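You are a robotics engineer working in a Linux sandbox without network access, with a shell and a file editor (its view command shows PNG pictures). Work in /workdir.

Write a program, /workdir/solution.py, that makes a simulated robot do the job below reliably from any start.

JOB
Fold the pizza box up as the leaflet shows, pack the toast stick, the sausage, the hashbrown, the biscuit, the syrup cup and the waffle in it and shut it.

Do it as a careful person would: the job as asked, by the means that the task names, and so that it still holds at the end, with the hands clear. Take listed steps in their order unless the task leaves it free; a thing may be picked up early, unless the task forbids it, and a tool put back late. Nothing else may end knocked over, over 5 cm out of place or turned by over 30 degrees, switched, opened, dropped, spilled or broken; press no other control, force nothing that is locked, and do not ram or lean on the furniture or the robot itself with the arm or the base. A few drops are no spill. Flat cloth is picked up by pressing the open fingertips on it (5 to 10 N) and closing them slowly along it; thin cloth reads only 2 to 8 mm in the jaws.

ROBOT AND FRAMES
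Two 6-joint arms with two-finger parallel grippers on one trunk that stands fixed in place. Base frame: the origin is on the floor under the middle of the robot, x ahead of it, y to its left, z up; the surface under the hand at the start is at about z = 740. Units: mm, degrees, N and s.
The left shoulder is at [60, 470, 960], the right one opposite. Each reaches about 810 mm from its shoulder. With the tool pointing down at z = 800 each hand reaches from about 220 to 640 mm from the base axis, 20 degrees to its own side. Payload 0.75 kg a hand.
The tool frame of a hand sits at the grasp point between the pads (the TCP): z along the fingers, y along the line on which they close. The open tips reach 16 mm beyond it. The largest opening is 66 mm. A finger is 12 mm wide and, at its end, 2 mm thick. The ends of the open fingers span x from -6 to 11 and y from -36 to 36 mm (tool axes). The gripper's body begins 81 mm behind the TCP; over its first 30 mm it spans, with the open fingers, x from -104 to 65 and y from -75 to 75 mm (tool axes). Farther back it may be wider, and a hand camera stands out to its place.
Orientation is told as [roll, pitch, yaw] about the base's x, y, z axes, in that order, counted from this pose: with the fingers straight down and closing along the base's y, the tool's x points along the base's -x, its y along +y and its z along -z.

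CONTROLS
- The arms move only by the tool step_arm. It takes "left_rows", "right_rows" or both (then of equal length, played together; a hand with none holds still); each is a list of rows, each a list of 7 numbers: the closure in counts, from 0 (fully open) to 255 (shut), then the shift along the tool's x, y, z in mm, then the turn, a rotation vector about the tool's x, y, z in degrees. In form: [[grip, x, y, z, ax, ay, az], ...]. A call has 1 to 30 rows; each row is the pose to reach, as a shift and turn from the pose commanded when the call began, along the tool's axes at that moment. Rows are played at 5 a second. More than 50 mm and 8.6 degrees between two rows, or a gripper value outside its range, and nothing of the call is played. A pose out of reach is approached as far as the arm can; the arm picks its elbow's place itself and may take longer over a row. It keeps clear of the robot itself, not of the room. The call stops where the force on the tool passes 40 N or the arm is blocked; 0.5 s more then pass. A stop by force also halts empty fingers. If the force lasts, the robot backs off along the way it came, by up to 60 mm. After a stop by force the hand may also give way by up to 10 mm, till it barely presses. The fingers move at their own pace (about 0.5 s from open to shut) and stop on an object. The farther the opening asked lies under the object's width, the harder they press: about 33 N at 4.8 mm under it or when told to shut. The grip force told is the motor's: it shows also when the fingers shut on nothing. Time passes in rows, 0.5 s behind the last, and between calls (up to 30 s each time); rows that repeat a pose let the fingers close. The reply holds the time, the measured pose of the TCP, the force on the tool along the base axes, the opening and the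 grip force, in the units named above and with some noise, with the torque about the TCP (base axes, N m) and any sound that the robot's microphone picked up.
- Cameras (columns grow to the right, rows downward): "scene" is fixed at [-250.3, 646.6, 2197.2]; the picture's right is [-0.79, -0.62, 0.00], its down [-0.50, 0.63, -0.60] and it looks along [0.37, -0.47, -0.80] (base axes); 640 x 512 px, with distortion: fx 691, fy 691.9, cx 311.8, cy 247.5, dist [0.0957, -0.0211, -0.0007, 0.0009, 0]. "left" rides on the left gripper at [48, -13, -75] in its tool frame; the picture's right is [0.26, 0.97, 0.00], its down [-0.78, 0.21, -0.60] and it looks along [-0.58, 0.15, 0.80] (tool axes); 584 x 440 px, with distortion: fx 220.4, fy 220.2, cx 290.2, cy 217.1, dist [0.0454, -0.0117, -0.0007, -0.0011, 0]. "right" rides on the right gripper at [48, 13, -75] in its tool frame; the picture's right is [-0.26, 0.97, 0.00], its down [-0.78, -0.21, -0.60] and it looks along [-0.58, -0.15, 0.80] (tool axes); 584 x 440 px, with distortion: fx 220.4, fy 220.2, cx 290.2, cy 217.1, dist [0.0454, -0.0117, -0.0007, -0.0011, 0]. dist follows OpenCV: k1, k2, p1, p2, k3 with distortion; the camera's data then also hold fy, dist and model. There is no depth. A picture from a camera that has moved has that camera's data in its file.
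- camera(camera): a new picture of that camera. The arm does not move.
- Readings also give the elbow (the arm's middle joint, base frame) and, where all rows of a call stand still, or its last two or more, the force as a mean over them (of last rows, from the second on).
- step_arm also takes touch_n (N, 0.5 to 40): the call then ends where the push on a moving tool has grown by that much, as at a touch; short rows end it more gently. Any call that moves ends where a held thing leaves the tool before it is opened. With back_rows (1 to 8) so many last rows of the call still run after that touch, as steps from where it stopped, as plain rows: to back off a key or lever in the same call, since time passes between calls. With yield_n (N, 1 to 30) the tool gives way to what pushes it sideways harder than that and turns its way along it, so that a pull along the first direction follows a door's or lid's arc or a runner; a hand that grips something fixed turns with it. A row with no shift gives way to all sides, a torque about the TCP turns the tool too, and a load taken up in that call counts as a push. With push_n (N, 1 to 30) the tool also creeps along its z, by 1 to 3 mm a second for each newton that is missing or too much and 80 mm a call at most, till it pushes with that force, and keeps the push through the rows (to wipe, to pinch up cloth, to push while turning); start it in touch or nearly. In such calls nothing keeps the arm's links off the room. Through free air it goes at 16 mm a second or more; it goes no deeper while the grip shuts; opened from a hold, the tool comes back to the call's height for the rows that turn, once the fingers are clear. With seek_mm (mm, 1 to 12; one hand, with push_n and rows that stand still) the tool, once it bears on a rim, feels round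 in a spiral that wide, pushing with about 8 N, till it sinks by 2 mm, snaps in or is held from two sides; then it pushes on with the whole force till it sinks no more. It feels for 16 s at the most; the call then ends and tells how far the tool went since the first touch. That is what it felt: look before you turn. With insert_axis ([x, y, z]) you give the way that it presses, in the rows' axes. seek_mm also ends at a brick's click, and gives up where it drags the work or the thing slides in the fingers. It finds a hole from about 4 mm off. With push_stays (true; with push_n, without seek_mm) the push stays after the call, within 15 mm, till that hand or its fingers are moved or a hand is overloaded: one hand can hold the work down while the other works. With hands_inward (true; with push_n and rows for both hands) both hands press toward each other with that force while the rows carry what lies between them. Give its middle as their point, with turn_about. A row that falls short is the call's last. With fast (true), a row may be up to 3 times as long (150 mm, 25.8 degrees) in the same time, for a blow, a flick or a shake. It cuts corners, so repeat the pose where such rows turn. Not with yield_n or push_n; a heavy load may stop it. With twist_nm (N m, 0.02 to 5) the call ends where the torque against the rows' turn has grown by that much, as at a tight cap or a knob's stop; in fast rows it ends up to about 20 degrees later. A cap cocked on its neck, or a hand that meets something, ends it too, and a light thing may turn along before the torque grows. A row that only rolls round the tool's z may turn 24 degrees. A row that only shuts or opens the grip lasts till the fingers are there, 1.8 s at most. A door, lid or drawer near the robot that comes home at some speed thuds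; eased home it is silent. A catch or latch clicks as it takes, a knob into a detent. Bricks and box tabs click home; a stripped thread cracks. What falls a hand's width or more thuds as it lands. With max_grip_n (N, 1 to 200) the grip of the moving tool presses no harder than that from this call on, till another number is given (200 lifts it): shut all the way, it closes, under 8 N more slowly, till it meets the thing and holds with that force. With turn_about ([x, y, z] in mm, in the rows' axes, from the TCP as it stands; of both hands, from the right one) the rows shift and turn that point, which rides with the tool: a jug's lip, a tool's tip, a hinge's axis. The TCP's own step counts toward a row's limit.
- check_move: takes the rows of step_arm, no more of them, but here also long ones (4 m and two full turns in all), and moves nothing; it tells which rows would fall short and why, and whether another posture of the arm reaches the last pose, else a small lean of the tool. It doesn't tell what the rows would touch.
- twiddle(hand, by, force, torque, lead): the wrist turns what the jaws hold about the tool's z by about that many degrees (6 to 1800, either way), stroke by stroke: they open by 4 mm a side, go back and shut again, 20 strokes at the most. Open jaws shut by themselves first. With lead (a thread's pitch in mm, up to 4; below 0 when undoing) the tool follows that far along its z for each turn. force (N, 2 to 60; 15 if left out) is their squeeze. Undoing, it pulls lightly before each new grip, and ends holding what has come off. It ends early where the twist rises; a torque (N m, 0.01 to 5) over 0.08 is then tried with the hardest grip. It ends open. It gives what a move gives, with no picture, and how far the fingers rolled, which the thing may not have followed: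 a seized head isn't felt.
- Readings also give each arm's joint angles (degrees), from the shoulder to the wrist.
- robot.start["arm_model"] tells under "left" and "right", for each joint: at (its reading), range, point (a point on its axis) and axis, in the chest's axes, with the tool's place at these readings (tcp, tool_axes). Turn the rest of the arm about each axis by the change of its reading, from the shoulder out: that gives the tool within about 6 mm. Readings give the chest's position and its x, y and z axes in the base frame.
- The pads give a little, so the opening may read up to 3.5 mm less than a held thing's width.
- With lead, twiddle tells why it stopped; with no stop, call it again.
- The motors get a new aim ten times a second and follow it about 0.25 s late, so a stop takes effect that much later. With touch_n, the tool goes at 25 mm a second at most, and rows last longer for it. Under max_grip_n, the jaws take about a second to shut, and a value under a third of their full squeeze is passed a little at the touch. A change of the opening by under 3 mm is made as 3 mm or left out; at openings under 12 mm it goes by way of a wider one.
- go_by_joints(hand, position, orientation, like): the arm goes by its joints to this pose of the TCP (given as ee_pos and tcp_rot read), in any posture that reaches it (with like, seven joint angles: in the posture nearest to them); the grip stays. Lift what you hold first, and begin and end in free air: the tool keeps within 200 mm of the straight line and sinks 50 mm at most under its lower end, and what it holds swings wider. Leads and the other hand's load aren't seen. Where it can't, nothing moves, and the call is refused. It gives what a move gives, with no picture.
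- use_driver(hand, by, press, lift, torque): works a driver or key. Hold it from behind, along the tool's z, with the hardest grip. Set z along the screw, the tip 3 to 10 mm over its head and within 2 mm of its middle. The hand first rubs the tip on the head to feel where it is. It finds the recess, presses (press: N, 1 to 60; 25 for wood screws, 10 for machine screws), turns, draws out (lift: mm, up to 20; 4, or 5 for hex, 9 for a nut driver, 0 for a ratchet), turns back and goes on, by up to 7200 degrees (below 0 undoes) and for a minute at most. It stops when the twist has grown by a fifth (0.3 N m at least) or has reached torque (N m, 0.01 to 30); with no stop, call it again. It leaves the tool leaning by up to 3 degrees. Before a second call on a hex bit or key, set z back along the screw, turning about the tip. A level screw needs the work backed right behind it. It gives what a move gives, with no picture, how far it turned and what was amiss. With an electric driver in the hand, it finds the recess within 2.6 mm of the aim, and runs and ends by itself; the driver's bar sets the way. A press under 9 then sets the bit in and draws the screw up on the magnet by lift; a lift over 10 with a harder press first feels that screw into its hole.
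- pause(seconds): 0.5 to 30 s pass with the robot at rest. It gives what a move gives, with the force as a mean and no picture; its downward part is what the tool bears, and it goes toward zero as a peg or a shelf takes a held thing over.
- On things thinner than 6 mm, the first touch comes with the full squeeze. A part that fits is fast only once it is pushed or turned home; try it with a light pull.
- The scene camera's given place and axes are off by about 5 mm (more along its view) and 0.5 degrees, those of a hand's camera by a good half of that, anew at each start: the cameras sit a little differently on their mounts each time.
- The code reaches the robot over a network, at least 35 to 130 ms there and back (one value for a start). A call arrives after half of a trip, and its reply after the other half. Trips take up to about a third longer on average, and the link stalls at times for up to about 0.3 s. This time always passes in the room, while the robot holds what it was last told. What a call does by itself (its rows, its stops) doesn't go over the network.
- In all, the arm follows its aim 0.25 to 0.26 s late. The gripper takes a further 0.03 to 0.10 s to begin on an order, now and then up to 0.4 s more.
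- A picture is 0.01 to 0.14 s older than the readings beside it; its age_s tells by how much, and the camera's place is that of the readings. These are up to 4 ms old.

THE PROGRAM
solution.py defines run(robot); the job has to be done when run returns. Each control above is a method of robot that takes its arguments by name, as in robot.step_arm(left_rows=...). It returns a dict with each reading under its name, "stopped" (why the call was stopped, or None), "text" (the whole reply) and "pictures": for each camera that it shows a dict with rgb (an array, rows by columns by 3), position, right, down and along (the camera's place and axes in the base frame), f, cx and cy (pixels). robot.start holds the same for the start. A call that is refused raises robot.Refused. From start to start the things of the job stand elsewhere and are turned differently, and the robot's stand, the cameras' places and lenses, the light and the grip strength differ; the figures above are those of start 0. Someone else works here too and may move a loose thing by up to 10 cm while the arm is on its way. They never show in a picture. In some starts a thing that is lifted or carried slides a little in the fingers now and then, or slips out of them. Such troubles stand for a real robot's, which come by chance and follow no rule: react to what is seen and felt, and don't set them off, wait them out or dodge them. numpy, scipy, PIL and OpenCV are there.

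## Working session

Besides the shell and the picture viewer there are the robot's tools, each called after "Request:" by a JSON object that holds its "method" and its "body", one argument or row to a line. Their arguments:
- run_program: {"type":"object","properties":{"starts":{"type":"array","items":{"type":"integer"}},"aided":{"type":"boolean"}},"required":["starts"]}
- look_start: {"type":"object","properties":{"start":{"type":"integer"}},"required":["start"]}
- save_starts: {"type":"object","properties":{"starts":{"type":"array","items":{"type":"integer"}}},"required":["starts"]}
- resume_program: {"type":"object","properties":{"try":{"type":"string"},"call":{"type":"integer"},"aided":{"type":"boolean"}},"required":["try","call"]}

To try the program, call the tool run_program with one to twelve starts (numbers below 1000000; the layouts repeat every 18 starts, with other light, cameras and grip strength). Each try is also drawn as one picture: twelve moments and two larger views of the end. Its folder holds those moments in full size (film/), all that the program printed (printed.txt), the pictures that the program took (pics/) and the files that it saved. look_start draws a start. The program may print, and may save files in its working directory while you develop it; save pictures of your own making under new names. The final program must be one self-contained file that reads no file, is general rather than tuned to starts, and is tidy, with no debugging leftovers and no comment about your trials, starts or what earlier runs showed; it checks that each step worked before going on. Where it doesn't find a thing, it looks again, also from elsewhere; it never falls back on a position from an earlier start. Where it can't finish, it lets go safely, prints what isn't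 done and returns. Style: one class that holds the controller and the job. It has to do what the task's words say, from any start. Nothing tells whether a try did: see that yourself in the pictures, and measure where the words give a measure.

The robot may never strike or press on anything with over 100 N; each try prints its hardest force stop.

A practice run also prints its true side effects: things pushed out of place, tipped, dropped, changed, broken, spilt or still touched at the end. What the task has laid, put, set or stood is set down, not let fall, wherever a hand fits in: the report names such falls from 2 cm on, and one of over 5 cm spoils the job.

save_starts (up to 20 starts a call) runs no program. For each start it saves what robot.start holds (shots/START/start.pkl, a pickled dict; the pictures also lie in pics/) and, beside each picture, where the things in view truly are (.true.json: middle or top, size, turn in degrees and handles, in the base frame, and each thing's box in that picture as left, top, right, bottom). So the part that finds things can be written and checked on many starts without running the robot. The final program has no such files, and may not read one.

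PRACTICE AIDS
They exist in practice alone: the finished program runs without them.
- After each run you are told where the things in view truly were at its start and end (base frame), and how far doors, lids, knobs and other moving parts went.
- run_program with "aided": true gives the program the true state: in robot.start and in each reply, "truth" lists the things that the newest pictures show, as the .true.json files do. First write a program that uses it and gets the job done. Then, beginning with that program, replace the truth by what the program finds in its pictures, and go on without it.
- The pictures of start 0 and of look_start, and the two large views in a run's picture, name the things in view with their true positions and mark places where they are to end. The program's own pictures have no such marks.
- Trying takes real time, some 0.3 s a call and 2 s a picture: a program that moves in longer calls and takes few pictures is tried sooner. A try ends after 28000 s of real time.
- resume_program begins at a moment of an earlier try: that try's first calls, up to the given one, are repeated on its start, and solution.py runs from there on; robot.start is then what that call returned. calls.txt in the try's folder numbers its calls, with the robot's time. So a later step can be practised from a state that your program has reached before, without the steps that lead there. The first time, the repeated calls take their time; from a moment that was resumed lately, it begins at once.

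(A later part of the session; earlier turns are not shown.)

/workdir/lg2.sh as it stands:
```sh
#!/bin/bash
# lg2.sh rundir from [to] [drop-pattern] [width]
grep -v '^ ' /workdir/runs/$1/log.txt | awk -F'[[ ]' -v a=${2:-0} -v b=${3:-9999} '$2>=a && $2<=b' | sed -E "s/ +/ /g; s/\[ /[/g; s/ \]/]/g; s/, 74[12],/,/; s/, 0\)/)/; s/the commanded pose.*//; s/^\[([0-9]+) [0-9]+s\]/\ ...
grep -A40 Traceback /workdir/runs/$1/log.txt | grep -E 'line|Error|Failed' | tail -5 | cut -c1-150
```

```bash
cd /workdir; cat > lg3.sh <<'E'
#!/bin/bash
# lg3.sh run from to [grep]
./lg2.sh $1 $2 $3 'NBE|FBE|FW|NW|flap|back|lid|NFE|FFE|near|far' 400 | grep -vE 'feel|lift|NOTE.*held' | grep -E "${4:-.}" | sed -E 's/ err//; s/ gf / g/; s/ w / w/; s/front=/f/; s/top=/t/; s/inner=/i/; s/\.0\b//g; s/\. / /g; s/\.\]/]/g' | cut -c1-135
E
chmod +x lg3.sh; ./lg3.sh 077_start231 455 514; echo; ./lg3.sh 077_start217 305 348
```

```text
462 go [149 15 33 66] [150.7 11.7] [-0.9 2.2 -3.5] w65.9 g0 F [2.5 -3.2 -1.2] (306,-252,-3) f17 t4 i53
463 go [142 25 38 66] [145 20.1] [0.4 2.7 -5.1] w65.9 g0.1 F [1.1 -0.8 -3.7] (306,-252,-3) f26 t4 i53
464 go [133 33 42 66] [135.5 29.8] [2 1.9 -3.7] w65.9 g0.1 F [2 -2.4 -4.3] (306,-252,-3) f40 t4 i53
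465 go [123 39 46 66] [123.7 39.2] [2.2 0.6 0.4] w65.9 g0.1 F [1.9 -1.1 -3.6] (306,-252,-3) f57 t4 i53
466 go [114 40 50 66] [114.5 43.3] [2.5 0.5 2.8] w65.9 g0.2 F [-1.5 6.2 -1.7] (306,-252,-3) f70 t4 i53
467 go [107 40 53 66] [106.3 42.8] [2.1 -0.5 2.7] w65.9 g0.1 F [-1.4 5.7 -0.7] (306,-252,-3) f81 t4 i53
468 go [103 38 54 66] [101.9 41.3] [1.6 -0.7 2.8] w65.9 g0 F [0.4 3.6 0.6] (306,-252,-3) f87 t4 i53
469 go [101 38 54 66] [101.7 38.9] [0.1 0.8 0.4] w65.9 g0.1 F [-0.8 4.2 0.4] (306,-252,-3) f87 t4 i54
470 go [98 38 54 66] [99.4 38.4] [0.3 1.2 -0.2] w65.9 g0 F [-0.8 5.1 -0.1] (306,-252,-3) f90 t4 i54
471 go [95 38 54 66] [98.5 38.2] [1.6 2.4 -0.4] w65.9 g0.1 F [-2.5 11.1 4.1] (306,-253,-3) f92 t4 i54
472 go [98 35 54 66] [99.3 36.1] [1.9 0.9 1.2] w65.9 g0 F [0.5 3.3 -0.1] (306,-253,-3) f90 t4 i54
473 go [98 33 52 54] [99.6 32.7] [0.6 1 -0] w54.5 g1.2 F [1.8 2 0.9] (306,-253,-3) f90 t6 i64
474 go [98 32 50 45] [99.1 32.6] [0.4 0.8 0.4] w44.4 g3.1 F [-0.6 6.7 1.5] (306,-253,-3) f91 t7 i77
477 go [98 31 48 38] [99.1 32.6] [1.6 0.4 1.5] w37.5 g3.1 F [2 2.6 4.8] (307,-254,-3) f91 t9 i90
478 go [98 30 48 32] [99.4 26.3] [1.1 0.6 -3.4] w32.8 g6.4 F [2 -0 4.8] (307,-254,-3) f90 t14 i111
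479 go [98 30 48 26] [99.7 27.9] [0.7 -0.2 -0.2] w30.9 g9.4 F [2.4 -1.7 0] (307,-254,-3) f90 t13 i114
480 go [98 30 48 21] [99.4 27.9] [-0.4 -1.4 1.3] w30.1 g9.9 F [3.7 -2 1] (306,-253,-3) f90 t13 i116
481 MARK clamped call 481
488 push (58,39) 0 [1.2 0.4 0.3] w44.9 g0 F [-0.1 0.8 0.2] (306,-253,-3) f90 t12 i121
488 press 12 [99.1 27.8] [-0.2 0.2 -0.5] w28.8 g5.7 F [-0.9 3.4 11.2] (306,-253,-3) f90 t12 i121
491 push (66,30) 1 [0.9 0 -0] w44.9 g0 F [0.4 -1.2 0.1] (306,-253,-3) f90 t14 i122
491 press 12 [99.7 27.4] [-0.4 0.8 -1] w28.6 g5 F [-0.2 2.3 9.8] (306,-253,-3) f90 t14 i122
492 push (75,23) 5 [1.1 -2.6 1.6] w45.1 g0.2 F [-2.2 -7.8 4.1] (307,-252,743,-3,1) f90 t23 i124
492 press 12 [100.4 26] [0.2 1.7 -2.7] w28.1 g3.7 F [0.5 5.5 11.6] (307,-252,743,-3,1) f90 t23 i124
493 push (83,19) 7 [0.7 -3.7 -1.1] w44.9 g0.1 F [-1.8 -9.3 3.1] (307,-252,745,-3,2) f90 t37 i124
493 press 12 [101.3 25.5] [0.3 2.5 -3.1] w28.3 g3.5 F [0.7 5.3 11.3] (307,-252,745,-3,2) f90 t37 i124
494 push (91,17) 8 [2.3 -4.7 -1.9] w44.9 g0.2 F [0.3 -9.9 1.4] (307,-251,747,-3,3) f90 t48 i123
494 press 12 [101.9 25] [0.3 3.1 -3.6] w28.1 g3.5 F [0.4 8.6 10.4] (307,-251,747,-3,3) f90 t48 i123
495 push (91,17) 8 [-0.4 -2.4 -1.9] w44.9 g0 F [1.3 -6.7 -0.7] (307,-251,748,-3,3) f90 t53 i122
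495 press 15 [101.9 24.5] [0.3 3 -4] w28.4 g4.4 F [-0.6 6.9 12.2] (307,-251,748,-3,3) f90 t53 i122
496 push (91,17) 8 [-1.5 -1.3 -1.7] w44.9 g0.2 F [-0 -5.7 -0.3] (307,-251,747,-3,3) f90 t56 i121
496 press 18 [101.6 23.8] [-0 2.7 -4.6] w28.7 g5.1 F [0.5 7.2 15.6] (307,-251,747,-3,3) f90 t56 i121
497 push (91,17) 8 [-2.6 -0.2 -1.7] w44.9 g0.2 F [-0.1 -4.8 0.7] (307,-251,747,-3,3) f90 t58 i120
497 press 21 [101.8 23.5] [-0.1 2.8 -4.9] w28.8 g6.6 F [-0.1 4.8 16.5] (307,-251,747,-3,3) f90 t58 i120
498 push (91,17) 8 [-3.2 0.4 -1.4] w44.9 g0.1 F [0.6 -4.4 -0.2] (306,-251,747,-3,3) f90 t60 i119
498 press 24 [102 22.8] [-0.4 2.8 -5.4] w29.4 g7.7 F [2.1 1.7 17.4] (306,-251,747,-3,3) f90 t60 i119
499 push (91,17) 8 [-3.8 1.6 -1.2] w44.9 g0.1 F [-0.6 -3 0.4] (306,-251,752,-3,6) f90 t61 i118
499 press 27 [103 20.3] [-1.2 3.7 -7.9] w29.4 g7.5 F [1.5 2.9 18.6] (306,-251,752,-3,6) f90 t61 i118
500 push (91,17) 8 [-4.6 2.6 -0.8] w44.9 g0.1 F [0.2 -3.3 -0.5] (306,-250,756,-3,8) f90 t64 i116
500 press 30 [103.7 17.5] [-2.3 4.3 -10.7] w29.7 g8.7 F [0.4 1.5 21.1] (306,-250,756,-3,8) f90 t64 i116
501 push (91,17) 8 [-4.6 2.9 -0.6] w44.9 g0 F [0.5 -1.1 -0.2] (306,-249,756,-3,9) f90 t67 i113
501 press 33 [104.1 16.4] [-2.8 4.7 -11.8] w29.8 g9 F [3.8 -0.9 20.2] (306,-249,756,-3,9) f90 t67 i113
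502 push (91,17) 8 [-4.6 3.1 -0.4] w44.9 g0 F [0.1 -1.4 -0.2] (306,-249,756,-3,9) f90 t70 i110
502 press 36 [104.1 15.8] [-3.1 4.6 -12.2] w30.2 g10.3 F [2.8 -1.3 23.1] (306,-249,756,-3,9) f90 t70 i110
503 push (91,17) 8 [-4.8 3.6 -0.2] w44.9 g0.2 F [-0.8 -1.5 -0.3] (306,-249,757,-2,9) f90 t80 i101
503 press 39 [104.3 14.6] [-3.4 4.9 -13.6] w29.7 g11.2 F [3.6 -0.3 25.6] (306,-249,757,-2,9) f90 t80 i101
504 NOTE ['heard: click,click']
504 push (91,17) 8 [-5 4.2 0.2] w44.9 g0 F [-0.3 -1.5 -1.4] (305,-248,758,-2,9) f90 t80 i100
504 press 42 [104.9 13.9] [-4.4 5.3 -14.1] w30.1 g10.7 F [2.4 -0.7 26.6] (305,-248,758,-2,9) f90 t80 i100
505 push (91,17) 8 [-5.1 4.7 0.4] w44.9 g0.2 F [-0.3 -1 0] (305,-248,758,-2,9) f90 t80 i100
505 press 45 [104.7 12.8] [-5 5 -15.2] w30.5 g12.7 F [4.7 -3.1 28.7] (305,-248,758,-2,9) f90 t80 i100
507 push (91,17) 8 [-4.9 4.9 1] w44.9 g0 F [-0.4 -2.3 -0.3] (305,-247,758,-2,10) f90 t84 i96
507 press 8 [104.8 12.2] [-5.9 5.2 -15.9] w30.2 g12.7 F [-0.1 4.4 -0.8] (305,-247,758,-2,10) f90 t84 i96
508 push (76,22) 0 [0.1 -1.3 -0.2] w44.9 g0.2 F [1.1 0.7 -2] (304,-248,760,-2,10) f90 t84 i95
508 press 4 [103.9 13.1] [-6.1 4.3 -15.1] w29.8 g12.4 F [1.1 1.2 -3] (304,-248,760,-2,10) f90 t84 i95
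510 loose [-1.9 -0.7 -2.2] w49.1 g0.1 F [1.8 -4 -1] (305,-251,-2) f90 t84 i95
514 look right 146/0 d [2.6 -0.3 -0.4] 
514 MARK stage5 call 514
514 place [24 -216 36] 39 13 now 63 room 24

310 go [149 15 33 66] [150.2 11] [-0.5 1.5 -4.1] w66 g0.1 F [0.4 1.6 -1.5] (337,-98,2) f18 t1 i58
311 go [142 25 38 66] [143.3 22.7] [0.3 0.9 -2.4] w66 g0 F [1.5 2.3 -1.3] (337,-98,2) f31 t1 i58
312 go [133 33 42 66] [135.1 32.5] [0.9 1.8 -0.9] w66 g0.1 F [1.4 1 -1.6] (337,-98,2) f42 t1 i58
313 go [123 39 46 66] [125.9 38.6] [1.4 2.8 -0.3] w66 g0.1 F [0.1 2.9 -1.5] (337,-98,2) f54 t1 i58
314 go [114 40 50 66] [115.4 41.7] [1.7 1.2 1.2] w66 g0.1 F [-1.2 4.1 -0.6] (337,-98,2) f68 t1 i58
315 go [107 40 53 66] [107.8 40.5] [1.4 0.8 0.3] w66 g0.1 F [-1 4.8 -2.1] (337,-98,2) f77 t1 i58
316 go [103 38 54 66] [100.4 40.1] [0.7 -2.3 1.8] w66 g0.1 F [-0.4 4.2 0.2] (337,-98,2) f87 t1 i57
317 go [101 38 54 66] [100.8 37] [-0.9 -0.3 -1.6] w66 g0.1 F [-0.1 4.3 -1.2] (337,-98,2) f86 t1 i58
318 go [98 38 54 66] [98.1 36.5] [-0.6 -0 -2] w66 g0.2 F [-0.8 5.3 0.2] (337,-98,2) f90 i56
319 go [95 38 54 66] [96.5 36] [0.9 1.2 -2.6] w66 g0.1 F [-0.8 6.1 0] (337,-98,2) f93 i55
320 go [92 38 54 66] [95.5 35.5] [3 3.1 -3.2] w66 g0.1 F [0.2 8.1 0.8] (337,-99,2) f94 i55
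321 go [96 35 54 66] [96.1 33.9] [0.1 0.4 -1.1] w66 g0 F [-0.1 4.8 -0.3] (337,-99,2) f94 i55
322 go [96 33 52 54] [95.3 33.7] [2.2 -0.4 1] w54.8 g1.6 F [0.2 4.9 0.7] (337,-99,2) f95 i58
323 go [96 32 50 45] [93.8 34.5] [3.9 -2.1 3.1] w46.2 g3.1 F [1.2 2.8 3] (337,-99,2) f97 t1 i62
324 go [96 31 48 38] [93.5 35.9] [3.8 -3.1 6.4] w41.7 g8.8 F [0.2 7.3 10.1] (337,-99,2) f97 t2 i65
325 go [96 30 48 32] [93.3 35.2] [3.8 -4.4 8.4] w39.8 g9.7 F [-0.6 6.5 14.7] (337,-99,2) f97 t2 i68
326 MARK clamped call 326
333 push (58,39) 0 [12.1 -2.8 4.4] w43.6 g0 F [0.4 -6 -0.1] (346,-96,1) f92 t2 i78
333 press 12 [99.3 34.3] [11.3 6.1 -1.1] w39.4 g3.8 F [-0.1 6.8 10.5] (346,-96,1) f92 t2 i78
334 push (66,30) 1 [11.2 -6 2.7] w42.4 g0 F [-3.3 -14.6 5.3] (347,-95,1) f92 t2 i80
334 press 12 [100 33.9] [12.2 6.9 -1.7] w39.1 g3.2 F [-1.2 10.4 12.6] (347,-95,1) f92 t2 i80
335 push (75,23) 5 [18.3 -8.8 6.7] w41.4 g0 F [-6.6 -20.8 7.2] (353,-90,1) f92 t2 i82
335 press 12 [105.4 32.7] [18.7 12 -2.6] w39.8 g4.3 F [-0.5 16.1 16.2] (353,-90,1) f92 t2 i82
336 NOTE ['stopped in row 4 (right hand): the force on the tool passed its limit at 40 N (the readings are from after the stop); 
338 RETRY close_front the arm stopped short: stopped in row 4 (right hand): the force on the tool passed its limit at 40 N (the reading
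347 MARK end call 347
```

```bash
cd /workdir; wc -l src/*.py; cat src/a_head.py
```

```text
   332 src/a_head.py
   261 src/b_motion.py
   324 src/c_vision.py
   157 src/c_wplace.py
   277 src/d_fold.py
   341 src/e_walls.py
   302 src/f_food.py
   103 src/x_job.py
   159 src/z_dev.py
  2256 total
"""Folds a flat pizza box blank, packs six foods into it and shuts it.

Units are mm, degrees and N. A hand's pose is that of its tip: the middle of the line
between the two fingertips. The box frame lies on the table under the middle of the box's
floor, with y toward the front wall, x toward the far side wall and z up.
"""
import re
from collections import namedtuple
from contextlib import suppress
from functools import partial
from itertools import product

import cv2
import numpy as np
from scipy.ndimage import map_coordinates
from scipy.spatial.transform import Rotation

X, Y, Z = np.eye(3)
HANDS = ("left", "right")
TABLE = 740.0

# The arms.
SHOULDER = {"left": np.array([60.0, 470.0, 960.0]), "right": np.array([60.0, -470.0, 960.0])}
MIRROR = {"left": np.array([-1, 1, 1, -1, 1, -1]), "right": np.ones(6)}
UPPER_ARM, FOREARM, HAND_LENGTH = np.array([60.0, 0.0, 300.0]), 300.0, 199.7
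JOINT_LOW = np.array([-172, -100, 24, -172, -102, -172])
JOINT_HIGH = np.array([172, 67, 174, 172, 122, 172])
STIFFNESS = np.array([1.4, 5.0, 5.3, 1.4, 2.5, 0.25])  # N m per degree
TIP = np.array([3.0, 0.0, 16.0])
DOWN = np.diag([-1.0, 1.0, -1.0])
OPEN = 66.0
TIP_THICKNESS, TIP_WIDTH = 2.3, 10.0
PIN = 15.0  # the force that pins the card to the table
HULL = np.array([(0, 40, -117, 38), (0, -40, -117, 38), (45, 0, -112, 30), (-80, 0, -115, 26), (0, 0, -50, 25),
                 (0, 0, -170, 45), (0, 0, -220, 50)])  # balls that cover a hand: middle from the tip, radius
STEEPEST = 46.0  # how far the hand leans with a fingertip on the table

PARKED = {"left": np.array([290.0, 470.0, 1000.0]), "right": np.array([190.0, -700.0, 1060.0])}
BEAM = 200.0  # no part of a hand may come nearer to the robot's frame than this x

# The map of the table.
MAP_CORNER, MAP_SIZE, MAP_STEP = np.array([0.0, -1100.0]), (1000, 1800), 5.0

# The blank: for each panel its parent, a point and the axis of its crease, and its outline.
CARD = 3.0
CARD_COLOUR = np.array([1.07, 1.0, 0.95])
PALE, WARM = 0.39, 0.5  # the log of red over blue is under the one on card and over the other on wood


def mirrored(half):
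    return half + [(-x, y) for x, y in half[::-1]]


def blank_panels():
    panels = {
        "floor": (None, (0, 0), X, mirrored([(96.5, 101.5), (96.5, -101.5)])),
        "front": ("floor", (0, 101.5), X, mirrored([(97.8, 154.6), (97.8, 101.5)])),
        "top": ("front", (0, 154.6), X, mirrored([(92.5, 161.4), (96.5, 154.6)])),
        "inner": ("top", (0, 161.4), X, mirrored(
            [(36, 211.5), (37.5, 214.3), (68.5, 214.3), (70, 211.5), (92.5, 211.5), (92.5, 161.4)])),
        "back": ("floor", (0, -101.5), -X, mirrored([(96.5, -101.5), (96.5, -157.2)])),
        "lid": ("back", (0, -157.2), -X, mirrored([(92, -157.2), (92, -346)])),
        "flap": ("lid", (0, -346), -X, mirrored([(87, -346), (75, -391)])),
    }
    for name, s in (("far", 1), ("near", -1)):
        parts = {
            name: ("floor", (96.5, 0), -s * Y, [(96.5, 98), (149.7, 98), (149.7, -98), (96.5, -98)]),
            name + " front ear": (name, (0, 98), X, [
                (99.7, 98), (99.7, 157), (138, 157), (148, 137.5), (148, 98)]),
            name + " back ear": (name, (0, -98), -X, [
                (148, -98), (148, -140), (138, -160.3), (99.7, -160.3), (99.7, -98)]),
            name + " wing": ("lid", (92, 0), -s * Y, [
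                (92, -162), (104, -166), (120, -181.5), (136, -208), (136, -323), (92, -340.5)]),
        }
        for part, (parent, (x, y), axis, outline) in parts.items():
            panels[part] = (parent, (s * x, y), axis, [(s * a, b) for a, b in outline][::s])
    return panels


PANELS = blank_panels()
SIDES = {"near": -1, "far": 1}
CREASES = [name for name in PANELS if name != "floor"]
SLOTS = [[(s * 35, 97.6), (s * 35, 92), (s * 71, 92), (s * 71, 97.6)][::s] for s in (1, -1)]

FLAT = 8.0  # a panel under this angle has no gap for a fingertip
FIXED = 1e-3  # the doubt about a fold that can't move
HOLD = 15.0  # how long a crease is held bent so that it sets
# Panels that are stood up: length, wanted angle, least angle, and how far they are bent over for that.
STANDING = {"near": (53.2, 84, 76, 156), "far": (53.2, 84, 76, 156), "wing": (44, 96, 88, 163),
            "flap": (45, 60, 52, 108), "inner": (53.5, 75, 62, 150)}

# The folds of the tray once its front wall is latched.
TRAY = {"front": 90, "top": 83, "inner": 97, "near": 89, "far": 89, "near front ear": 90, "far front ear": 90}

# The board and the foods: size, radius of the corners, colour beside the table's wood, grain, and how much
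# white light they may mirror.
Thing = namedtuple("Thing", "size corner tint grain glares")
THINGS = {
    "board": Thing((190, 300, 12), 0, (0.01, -0.15, -0.68), 0.03, (0, 0.12, 0.3)),
    "toast stick": Thing((99, 27, 20), 3, (-0.02, 0.3, 0.32), 0.09, (0,)),
    "sausage": Thing((85, 20, 20), 9, (0.23, -0.03, -0.5), 0.07, (0, 0.1)),
    "hashbrown": Thing((80, 48, 17), 14, (0.01, 0.33, 0.27), 0.04, (0,)),
    "biscuit": Thing((51, 51, 24), 25.5, (-0.12, -0.03, 0.46), 0.03, (0,)),
    "syrup cup": Thing((46, 46, 22), 23, (0.25, 1.0, 0.0), 0.06, (0, 0.2, 0.6)),
    "waffle": Thing((55, 55, 17), 2, (0.03, 0.25, 0.0), 0.14, (0,)),
}
VIVID = np.array([0.24, 0.5, 9])  # stronger tints than these count alike
# Where the foods go in the box, lengthwise along its y. This leaves room for the fingers, the wings and the flap.
PACKING = {"toast stick": (-52, -41), "sausage": (-12, -49), "hashbrown": (43, -51),
           "biscuit": (-53, 53), "syrup cup": (-6, 23), "waffle": (51, 40)}
CARRY = TABLE + 74  # the fingertips' height at which a food passes over the walls

# Where each quantity sits in the estimator's state.
JOINTS = {"left": slice(0, 6), "right": slice(6, 12)}
MOUNT = {"left": slice(12, 15), "right": slice(15, 18)}
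SCENE, BOX, WOBBLE = slice(18, 24), slice(24, 27), slice(27, 33)
FOLD = {name: 33 + i for i, name in enumerate(CREASES)}
STATE_SIZE = 33 + len(CREASES)
LID = [FOLD["back"], FOLD["lid"]]
LID_POSES = [(0, 0), (30, 30), (52, 38), (75, 45), (88, 62), (88, 91)]  # the back wall's and the lid's folds, from flat to shut


Crease = namedtuple("Crease", "origin out sense tilt lean")
Fit = namedtuple("Fit", "state covariance right wrong")  # with the numbers of edge points that fit and that lie on wood
Transfer = namedtuple("Transfer", "cost name hand take put goal")  # take and put are grips: yaw, lean and roll


class Failed(Exception):
    """A step of the job could not be done."""


def vec(*values):
    return np.array(values, float)


def unit(v):
    return v / (np.linalg.norm(v, axis=-1, keepdims=True) + 1e-12)


def turn(rotvec):
    """The rotation matrix of a rotation vector in degrees."""
    return cv2.Rodrigues(np.radians(np.asarray(rotvec, float)))[0]


def turn_of(matrix):
    return Rotation.from_matrix(matrix).as_rotvec(degrees=True)


def from_rpy(rpy):
    return Rotation.from_euler("xyz", rpy, degrees=True).as_matrix() @ DOWN


def to_rpy(matrix):
    return Rotation.from_matrix(matrix @ DOWN).as_euler("xyz", degrees=True)


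def wrap(angle, period=360.0):
    return (angle + period / 2) % period - period / 2


def excess(value):
    return np.maximum(value, 0)


def lasting(angle, held=0.0):
    """The angle to which a crease springs back once it was bent that far for so many seconds."""
    return (0.66 - 0.1 * np.exp(-held / 8)) * (angle - 13.4)


def links(hand, q):
    """The elbow, the wrist, the tip, the tool's axes and the six joint axes."""
    q = q * MIRROR[hand]
    base = turn(Z * q[0])
    fore = base @ turn(Y * (q[1] + q[2]))
    rolled = fore @ turn(Z * q[3])
    tool = rolled @ turn(Y * q[4]) @ turn(Z * q[5])
    elbow = SHOULDER[hand] + base @ turn(Y * q[1]) @ UPPER_ARM
    wrist = elbow + fore[:, 2] * FOREARM
    axes = np.array([Z, base[:, 1], base[:, 1], fore[:, 2], rolled[:, 1], tool[:, 2]])
    return elbow, wrist, wrist + tool @ (TIP + Z * HAND_LENGTH), tool, axes * MIRROR[hand][:, None]


def forward(hand, q):
    return links(hand, q)[2:4]


def hull(tip, tool):
    return tip + HULL[:, :3] @ tool.T


def arm_balls(hand, q, width):
    """Balls that cover the fingers, the hand and the forearm: their middles and radii."""
    elbow, wrist, tip, tool, _ = links(hand, q)
    fingers = [(0, s * (width + thickness) / 2, -depth, max(thickness / 2, 4.5))
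               for depth, thickness in ((4, 4), (13, 7.5), (24, 12), (37, 17), (52, 23), (70, 26)) for s in (1, -1)]
    balls = np.vstack([fingers, HULL[HULL[:, 2] < -80]])
    return (np.vstack([tip + balls[:, :3] @ tool.T, np.linspace(wrist, elbow, 6)[1:]]),
            np.r_[balls[:, 3], np.full(5, 45)])


def outline_distance(places, size, corner):
    """How far places lie outside a rectangle with round corners about the origin; below zero inside it."""
    beyond = np.abs(places[..., :2]) - np.asarray(size)[..., :2] / 2 + np.asarray(corner)[..., None]
    return np.linalg.norm(excess(beyond), axis=-1) + np.minimum(beyond.max(-1), 0) - corner


def clearance(middles, radii, solids):
    """The least gap between some balls and some slabs: (axes, middles, sizes, corner radii)."""
    axes, places, sizes, corners = solids
    local = np.einsum("bsi,sij->bsj", middles[:, None] - places, axes)
    aside, above = outline_distance(local, sizes, corners), np.abs(local[..., 2]) - sizes[:, 2] / 2
    return ((np.hypot(excess(aside), excess(above)) + np.minimum(np.maximum(aside, above), 0)).min(1) - radii).min()


def symmetry(name):
    """The least turn after which a thing looks the same."""
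    (length, width, _), corner = THINGS[name][:2]
    return 180 if length != width else 90 if corner < width / 2 else 15


def inverse(hand, tip, tool, like=None):
    """Joint angles for a pose, the wrist's nearest to `like`; None beyond the arm's reach."""
    wrist = tip - tool @ (TIP + Z * HAND_LENGTH) - SHOULDER[hand]
    upper = np.linalg.norm(UPPER_ARM)
    cosine = (wrist @ wrist - upper ** 2 - FOREARM ** 2) / (2 * upper * FOREARM)
    if abs(cosine) > 1:
        return None
    bend = np.arccos(cosine)
    lean = (np.arctan2(np.hypot(*wrist[:2]), wrist[2])
            - np.arctan2(FOREARM * np.sin(bend), upper + FOREARM * cosine))
    crook = np.arctan2(UPPER_ARM[0], UPPER_ARM[2])
    arm = np.degrees([np.arctan2(wrist[1], wrist[0]), lean - crook, bend + crook])
    m = (turn(Z * arm[0]) @ turn(Y * (arm[1] + arm[2]))).T @ tool
    roll, pitch, spin = np.degrees([np.arctan2(m[1, 2], m[0, 2]), np.arccos(np.clip(m[2, 2], -1, 1)),
                                    np.arctan2(m[2, 1], -m[2, 0])])
    ways = [np.r_[arm, roll, pitch, spin] * MIRROR[hand],
            np.r_[arm, wrap(roll + 180), -pitch, wrap(spin + 180)] * MIRROR[hand]]
    if like is None:
        return min(ways, key=lambda q: abs(q[3]))
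    return min(ways, key=lambda q: np.abs(q - like)[3:].sum())


def pixels(picture, points):
    """Where points, given in the camera's axes, lie in its picture."""
    depth = np.maximum(points[..., 2], 1e-3)
    x, y = points[..., 0] / depth, points[..., 1] / depth
    r = np.minimum(x * x + y * y, 4)
    k1, k2, p1, p2, k3 = picture["dist"]
    gain = 1 + r * (k1 + r * (k2 + r * k3))
    return np.stack([picture["f"] * (x * gain + 2 * p1 * x * y + p2 * (r + 2 * x * x)) + picture["cx"],
                     picture["fy"] * (y * gain + p1 * (r + 2 * y * y) + 2 * p2 * x * y) + picture["cy"]], -1)


def in_view(points):
    return np.hypot(points[..., 0], points[..., 1]) < 1.9 * points[..., 2]


def camera_axes(picture):
    return np.array([picture["right"], picture["down"], picture["along"]], float).T


def tinted(rgb, gains):
    return np.uint8(np.clip(rgb * np.float32(gains) + 0.5, 0, 255))


def glazed(tint, wood, glare):
    """How a tint looks when that share of the wood's brightness is mirrored in it."""
    redness, yellowness, brightness = wood + tint
    light = excess(np.exp(brightness + vec(redness, 0, -yellowness)) - 8) ** 2.2 + glare * (np.exp(wood[2]) - 8) ** 2.2
    red, green, blue = np.log(light ** (1 / 2.2) + 8)
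    return vec(red - green, green - blue, green) - wood


def sample(image, where):
    return map_coordinates(image, [where[..., 1], where[..., 0]], order=1, mode="nearest")


def depth_map(mask):
    """How far inside a mask of the table each place lies; below zero outside it."""
    inner, outer = (cv2.distanceTransform(np.uint8(m), cv2.DIST_L2, 5) for m in (mask, ~mask))
    return (inner - outer) * MAP_STEP


def on_map(image, places):
    return sample(image, ((places[..., :2] - MAP_CORNER) / MAP_STEP)[..., ::-1])


def family(name):
    """A panel and all that hang on it."""
    return [name] + [other for child in CREASES if PANELS[child][0] == name for other in family(child)]


def panel_poses(state):
    """For each panel, the rotation and shift from the flat blank to the base frame."""
    x, y, yaw = state[BOX]
    poses = {"floor": (turn(Z * yaw), vec(x, y, TABLE))}
    for name in CREASES:
        parent, (px, py), axis, _ = PANELS[name]
        rotation, shift = poses[parent]
        pivot = vec(px, py, CARD / 2)
        folded = rotation @ turn(axis * state[FOLD[name]])
        poses[name] = (folded, shift + rotation @ pivot - folded @ pivot)
    return poses


def box_edges():
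    """Points along the panels' edges: panel, place, direction, outward normal, and the fold that must be
    bent for a crease to show as an edge (-1 for a cut edge)."""
    names, places, ways, folds = [], [], [], []
    outlines = [(name, PANELS[name][3]) for name in PANELS] + [("floor", slot) for slot in SLOTS]
    for name, outline in outlines:
        for a, b in zip(outline, outline[1:] + outline[:1]):
            a, b = vec(*a, 0), vec(*b, 0)
            length = np.linalg.norm(b - a)
            if length < 9:
                continue
            way = (b - a) / length
            for s in np.linspace(3, length - 3, int(length / 5) + 1):
                beyond = a + way * s + np.cross(Z, way) * 1.0
                joined = [key for key, other in PANELS.items() if key != name
                          and cv2.pointPolygonTest(np.float32(other[3]), tuple(beyond[:2]), False) >= 0]
                if not joined or name in ("front", "top", "lid", *SIDES) and "ear" not in joined[0]:
                    names.append(name)
                    places.append(a + way * s)
                    ways.append(way)
                    folds.append(FOLD[name if joined[0] == PANELS[name][0] else joined[0]] if joined else -1)
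    return np.array(names), np.array(places), np.array(ways), np.cross(Z, ways), np.array(folds)


EDGE_PANEL, EDGE_PLACE, EDGE_WAY, EDGE_OUT, EDGE_FOLD = box_edges()
```

```bash
cd /workdir; cat src/b_motion.py
```

```text
class PizzaBoxJob:
    """The arms' controller, the estimator of arms and box, and the job."""

    def __init__(self, robot):
        self.robot = robot
        self.reading = robot.start
        self.state = np.zeros(STATE_SIZE)
        spread = np.full(STATE_SIZE, FIXED)
        for hand in HANDS:
            spread[JOINTS[hand]] = [0.7, 0.6, 0.6, 2.2, 2.2, 2.5]
            spread[MOUNT[hand]] = 0.35
        spread[SCENE] = [6, 6, 8, 0.5, 0.5, 0.5]
        self.covariance = np.diag(spread ** 2)
        self.camera_shift = {hand: np.zeros(3) for hand in HANDS}
        self.command = {}
        self.aim = {}
        self.trend = {hand: np.zeros(6) for hand in HANDS}
        self.trim = {hand: np.zeros(6) for hand in HANDS}
        self.effort = {hand: np.zeros(6) for hand in HANDS}
        self.width = {hand: OPEN for hand in HANDS}
        self.force = {hand: np.zeros(3) for hand in HANDS}
        self.load = {hand: np.zeros(3) for hand in HANDS}
        self.squeeze = 200.0
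        self.carrying = False
        self.clicks = 0
        self.squared = set()  # the side walls that a grip has set upright
        self.room = self.support = None
        self.gains = {}  # for each camera, its white balance
        self.wood = {}  # for each camera, the colour of the table
        self.things = {}  # for the board and each food: x, y, the height it lies at, and its turn

    # ------------------------------------------------------------------ the arms

    def call(self, control, **arguments):
        reply = getattr(self.robot, control)(**arguments)
        if "left_ee_pos" in reply:
            self.reading = reply
        self.clicks += reply["text"].count("click")
        return reply

    def read_pose(self, hand):
        tool = from_rpy(self.reading[hand + "_tcp_rot"])
        return vec(*self.reading[hand + "_ee_pos"]) + tool @ TIP, tool

    def read_joints(self, hand):
        rough = np.delete(vec(*self.reading[hand + "_joint angles"]), 2)
        fine = inverse(hand, *self.read_pose(hand), like=rough)
        return rough if fine is None else fine

    def joints(self, hand):
        """The true joint angles, as far as they are known."""
        return self.read_joints(hand) + self.state[JOINTS[hand]]

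    def pose(self, hand):
        return forward(hand, self.joints(hand))

    def leeway(self, hand, q):
        """How far each joint is from its limits; below zero for a pose that is out of reach."""
        if q is None:
            return -np.ones(6)
        read = q - self.state[JOINTS[hand]]
        return np.minimum(read - JOINT_LOW, JOINT_HIGH - read)

    def reaches(self, hand, tip, tool, margin=4.0):
        return self.leeway(hand, inverse(hand, tip, tool)).min() > margin

    def order(self, hand, tip, tool):
        """Commands a pose outright; rows count from the commanded pose, which a stop leaves unknown for both hands."""
        self.command[hand] = tip, tool
        self.call("go_by_joints", hand=hand, position=list(map(float, tip - tool @ TIP)),
                  orientation=list(map(float, to_rpy(tool))))

    def anchor(self, hand):
        self.aim[hand], self.force[hand], self.effort[hand] = self.joints(hand), np.zeros(3), np.zeros(6)
        self.order(hand, *self.read_pose(hand))

    def motor_pose(self, hand, q, force, trend):
        """The pose to command so that the soft joints, moving with that trend, are at q and exert the force."""
        elbow, wrist, tip, _, axes = links(hand, q)
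        reach = np.hypot(*(wrist - SHOULDER[hand])[:2])
        sag = vec(0, 0.0024 * reach, 0.37, 0, 0, 0)
        friction = vec(0.15, 0.15 + 0.0014 * reach, 0.48, 0.2, 0.27, 0.17)
        pivots = np.array([SHOULDER[hand]] * 2 + [elbow] + [wrist] * 3)
        torque = np.cross(axes, tip - pivots) @ force / 1000
        lead = friction * trend - sag + torque / STIFFNESS + self.trim[hand] + self.effort[hand]
        return forward(hand, q - self.state[JOINTS[hand]] + lead)

    def play(self, tracks, trend=None):
        """Plays, for each hand, a list of (joint angles, opening, force), one entry a row.

        The lead that overcomes the joints' friction is taken back at the end: a joint that rests has none.
        """
        count = max(len(track) for track in tracks.values()) + 2
        poses = {}
        for hand, track in tracks.items():
            poses[hand] = []
            for k, (q, width, force) in enumerate(track + track[-1:] * (count - len(track))):
                if k < len(track):
                    self.trend[hand] = np.clip((q - self.aim[hand]) / 0.04, -1, 1) if trend is None else trend
                self.aim[hand], self.width[hand], self.force[hand] = q, width, force
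                poses[hand].append((*self.motor_pose(hand, q, force, self.trend[hand] * (k <= len(track))), width))
        rows = [{hand: poses[hand][i] for hand in tracks} for i in range(count)]
        while rows:
            batch, last = [], self.command
            while rows and len(batch) < 30:
                now = rows[0]
                parts = 1 + int(max(max(np.linalg.norm(now[h][0] - last[h][0]) / 47,
                                        np.linalg.norm(turn_of(last[h][1].T @ now[h][1])) / 8.4) for h in tracks))
                last = {h: (*self.between(last[h], now[h], 1 / parts), now[h][2]) for h in tracks}
                if any(np.linalg.norm(turn_of(self.command[h][1].T @ last[h][1])) > 150 for h in tracks):
                    break
                batch.append(last)
                rows = rows[parts == 1:]
            rows = batch[self.send(batch):] + rows

    def send(self, batch):
        """Sends one call's rows; tells how many of them were played."""
        arguments = {}
        for hand in batch[0]:
            tip, tool = self.command[hand]
            arguments[hand + "_rows"] = [
                [float(np.clip(255 * (1 - width / OPEN), 0, 255)),
                 *map(float, (p - r @ TIP - tip + tool @ TIP) @ tool), *map(float, turn_of(tool.T @ r))]
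                for p, r, width in (row[hand] for row in batch)]
        reply = self.call("step_arm", max_grip_n=self.squeeze, **arguments)
        stop, played = reply["stopped"] or "", len(batch)
        if "left the tool" in stop and not self.carrying:
            played = int(re.search(r"row (\d+)", stop).group(1))
        elif stop or "out of reach" in reply["text"]:
            for hand in HANDS:
                self.anchor(hand)
            raise Failed("the arm stopped short: " + (stop or "out of reach"))
        self.command.update({hand: pose[:2] for hand, pose in batch[played - 1].items()})
        if stop:
            for hand in HANDS:
                self.order(hand, *self.command[hand])
        return played

    @staticmethod
    def between(a, b, share):
        return a[0] + (b[0] - a[0]) * share, a[1] @ turn(turn_of(a[1].T @ b[1]) * share)

    def track(self, hand, waypoints, speed, start=None, least=1):
        """Rows along straight lines through waypoints: (tip, tool[, opening[, force]])."""
        q, width, force = start or (self.aim[hand], self.width[hand], self.force[hand])
        here = forward(hand, q)
        rows = []
        for tip, tool, *rest in waypoints:
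            new_width = rest[0] if rest and rest[0] is not None else width
            new_force = rest[1] if len(rest) > 1 else np.zeros(3)
            count = max(least, int(np.ceil(max(np.linalg.norm(tip - here[0]) / speed,
                                               np.linalg.norm(turn_of(here[1].T @ tool)) / 7.5))))
            for k in range(1, count + 1):
                q = inverse(hand, *self.between(here, (tip, tool), k / count), like=q)
                if self.leeway(hand, q).min() < 0:
                    raise Failed(f"the {hand} hand can't reach {np.round(tip)}")
                rows.append((q, width + (new_width - width) * k / count, force + (new_force - force) * k / count))
            here, width, force = (tip, tool), new_width, new_force
        return rows

    def move(self, hand, *waypoints, speed=35.0):
        self.play({hand: self.track(hand, waypoints, speed)})

    def settle(self, hand, tolerance=1.2, tries=4):
        """In free air, trims the command till the tip rests where it was aimed."""
        for _ in range(tries):
            if np.linalg.norm(self.pose(hand)[0] - forward(hand, self.aim[hand])[0]) < tolerance:
                break
            error = self.aim[hand] - self.joints(hand)
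            away = np.abs(error) > [0.05, 0.07, 0.08, 0.2, 0.15, 0.3]
            onward = away & (np.sign(error) * self.trend[hand] > 0.9)
            self.trim[hand] = np.clip(self.trim[hand] + error * np.where(onward, 0.9, 0.4 * away), -0.7, 0.7)
            self.play({hand: [(self.aim[hand], self.width[hand], self.force[hand])]}, np.sign(error) * away)

    def strive(self, hand):
        """Under a load, asks more of the joints that have given way; tells how far off the tip is."""
        limit = vec(3.5, 1.5, 1.2, 1.5, 1.0, 2.0)
        self.effort[hand] = np.clip(self.effort[hand] + 0.9 * (self.aim[hand] - self.joints(hand)), -limit, limit)
        return np.linalg.norm(self.pose(hand)[0] - forward(hand, self.aim[hand])[0])

    def grip(self, hand, width, rows=1):
        self.play({hand: [(self.aim[hand], width, self.force[hand])] * rows})

    def strain(self, hand, poses, alone=False):
        """How awkward a series of poses is for the arm: near its limits, with the wrist straight, or close to the
        robot's frame or the other hand, which is parked for work done alone."""
        q, cost, other = None, 0.0, HANDS[hand == "left"]
        other = hull(*((PARKED[other], DOWN) if alone else self.pose(other)))
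        for tip, tool, *_ in poses:
            q = inverse(hand, tip, tool, like=q)
            room = self.leeway(hand, q)
            if room.min() < 4:
                return np.inf
            balls = hull(tip, tool)
            gap = (np.linalg.norm(balls[:, None] - other, axis=2) - HULL[:, 3] - HULL[:, 3:]).min()
            cost = max(cost, excess(20 - room).sum() + 2 * excess(20 - abs(q[4])) + 2 * excess(20 - gap)
                       + excess(BEAM - (balls[:, 0] - HULL[:, 3]).min()))
        return cost + abs(inverse(hand, *poses[0][:2])[5] - self.aim[hand][5]) / 60

    def crossing(self, hand, start, goal, height, arch):
        """Joint angles from one posture to another, with the tip at least that high and in an arch above that."""
        way = [forward(hand, start + (goal - start) * k / 20) for k in range(21)]
        count = 1 + int(arch / 25 + 20 * max(
            max(np.linalg.norm(b[0] - a[0]) / 42, np.linalg.norm(turn_of(a[1].T @ b[1])) / 7.5) for a, b in zip(way, way[1:])))
        path = []
        for share in np.linspace(0, 1, count + 1)[1:-1]:
            q = start + (goal - start) * share
            _, wrist, place, axes, _ = links(hand, q)
            lift = excess(height - place[2]) + arch * np.sqrt(np.sin(np.pi * share))
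            radial = (wrist - SHOULDER[hand]) * [1, 1, 0]
            reach = np.sqrt(excess(max(np.linalg.norm(wrist - SHOULDER[hand]), 575) ** 2
                                   - (wrist[2] + lift - SHOULDER[hand][2]) ** 2))
            lifted = inverse(hand, place + Z * lift - unit(radial) * excess(np.linalg.norm(radial) - reach), axes, like=q)
            path.append(lifted if self.leeway(hand, lifted).min() > 0 else q)
        return path + [goal]

    def travel(self, hand, tip, tool, width=None, height=TABLE + 110):
        """Goes up to a height, over by the joints (in an arch where the lid is in the way) and straight down to a pose."""
        here, axes = forward(hand, self.aim[hand])
        self.effort[hand] = np.zeros(6)
        width = self.width[hand] if width is None else width
        rows = self.track(hand, [(here + Z * max(height - here[2], 0), axes)], 45) if here[2] < height - 5 else []
        start, opening = (rows[-1][0] if rows else self.aim[hand]), self.width[hand]
        above = tip + Z * max(height - tip[2], 0)
        goal = inverse(hand, above, tool)
        if self.leeway(hand, goal).min() < 0:
            raise Failed(f"the {hand} hand can't reach {np.round(tip)}")
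        lid = self.solids(family("lid"))
        path = max((self.crossing(hand, start, goal, min(height, above[2]), arch)
                    for arch in ((0, 70, 140, 210) if self.state[FOLD["back"]] > 15 else (0,))),
                   key=lambda path: round(min(25, *(clearance(*arm_balls(hand, q, OPEN), lid) for q in path)) / 4))
        rows += [(q, opening + (width - opening) * (k + 1) / len(path), np.zeros(3)) for k, q in enumerate(path)]
        self.play({hand: rows + self.track(hand, [(tip, tool, width)], 30, start=rows[-1])})

    def regulate(self, hand, force, most=9.0):
        """Trims what is asked of the joints toward that force on the world; tells how much push is missing."""
        miss = vec(*self.reading[hand + "_contact_force"]) + force
        miss[:2] -= np.clip(miss[:2], -1.5, 1.5)
        self.force[hand] = self.force[hand] + np.clip(miss * [0.5, 0.5, 0.8], -most, most)
        return -miss[2]

    def bear(self, hand, waypoints, force, speed=7.0, rows=14):
        """Goes through waypoints while the fingertips bear on the card, in the end with that force."""
        track = self.track(hand, waypoints, speed)
        rise = (force - self.load[hand]) / len(track)
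        for k in range(0, len(track), rows):
            part = track[k:k + rows]
            self.play({hand: [(q, width, self.force[hand] + rise * (i + 1)) for i, (q, width, _) in enumerate(part)]})
            self.load[hand] = self.load[hand] + rise * len(part)
            self.regulate(hand, self.load[hand], 4.0)

    def press(self, hand, pose, push):
        """Comes down to a pose and presses till the force is there."""
        self.load[hand] = -Z * push
        track = self.track(hand, [pose], 6)
        self.play({hand: track + [(*track[-1][:2], -Z * push * share) for share in (0, 0.5, 1)]})
        for _ in range(6):
            if abs(self.regulate(hand, -Z * push)) < 3.5:
                return
            self.grip(hand, self.width[hand])
        raise Failed(f"the {hand} hand finds nothing to press on")
```

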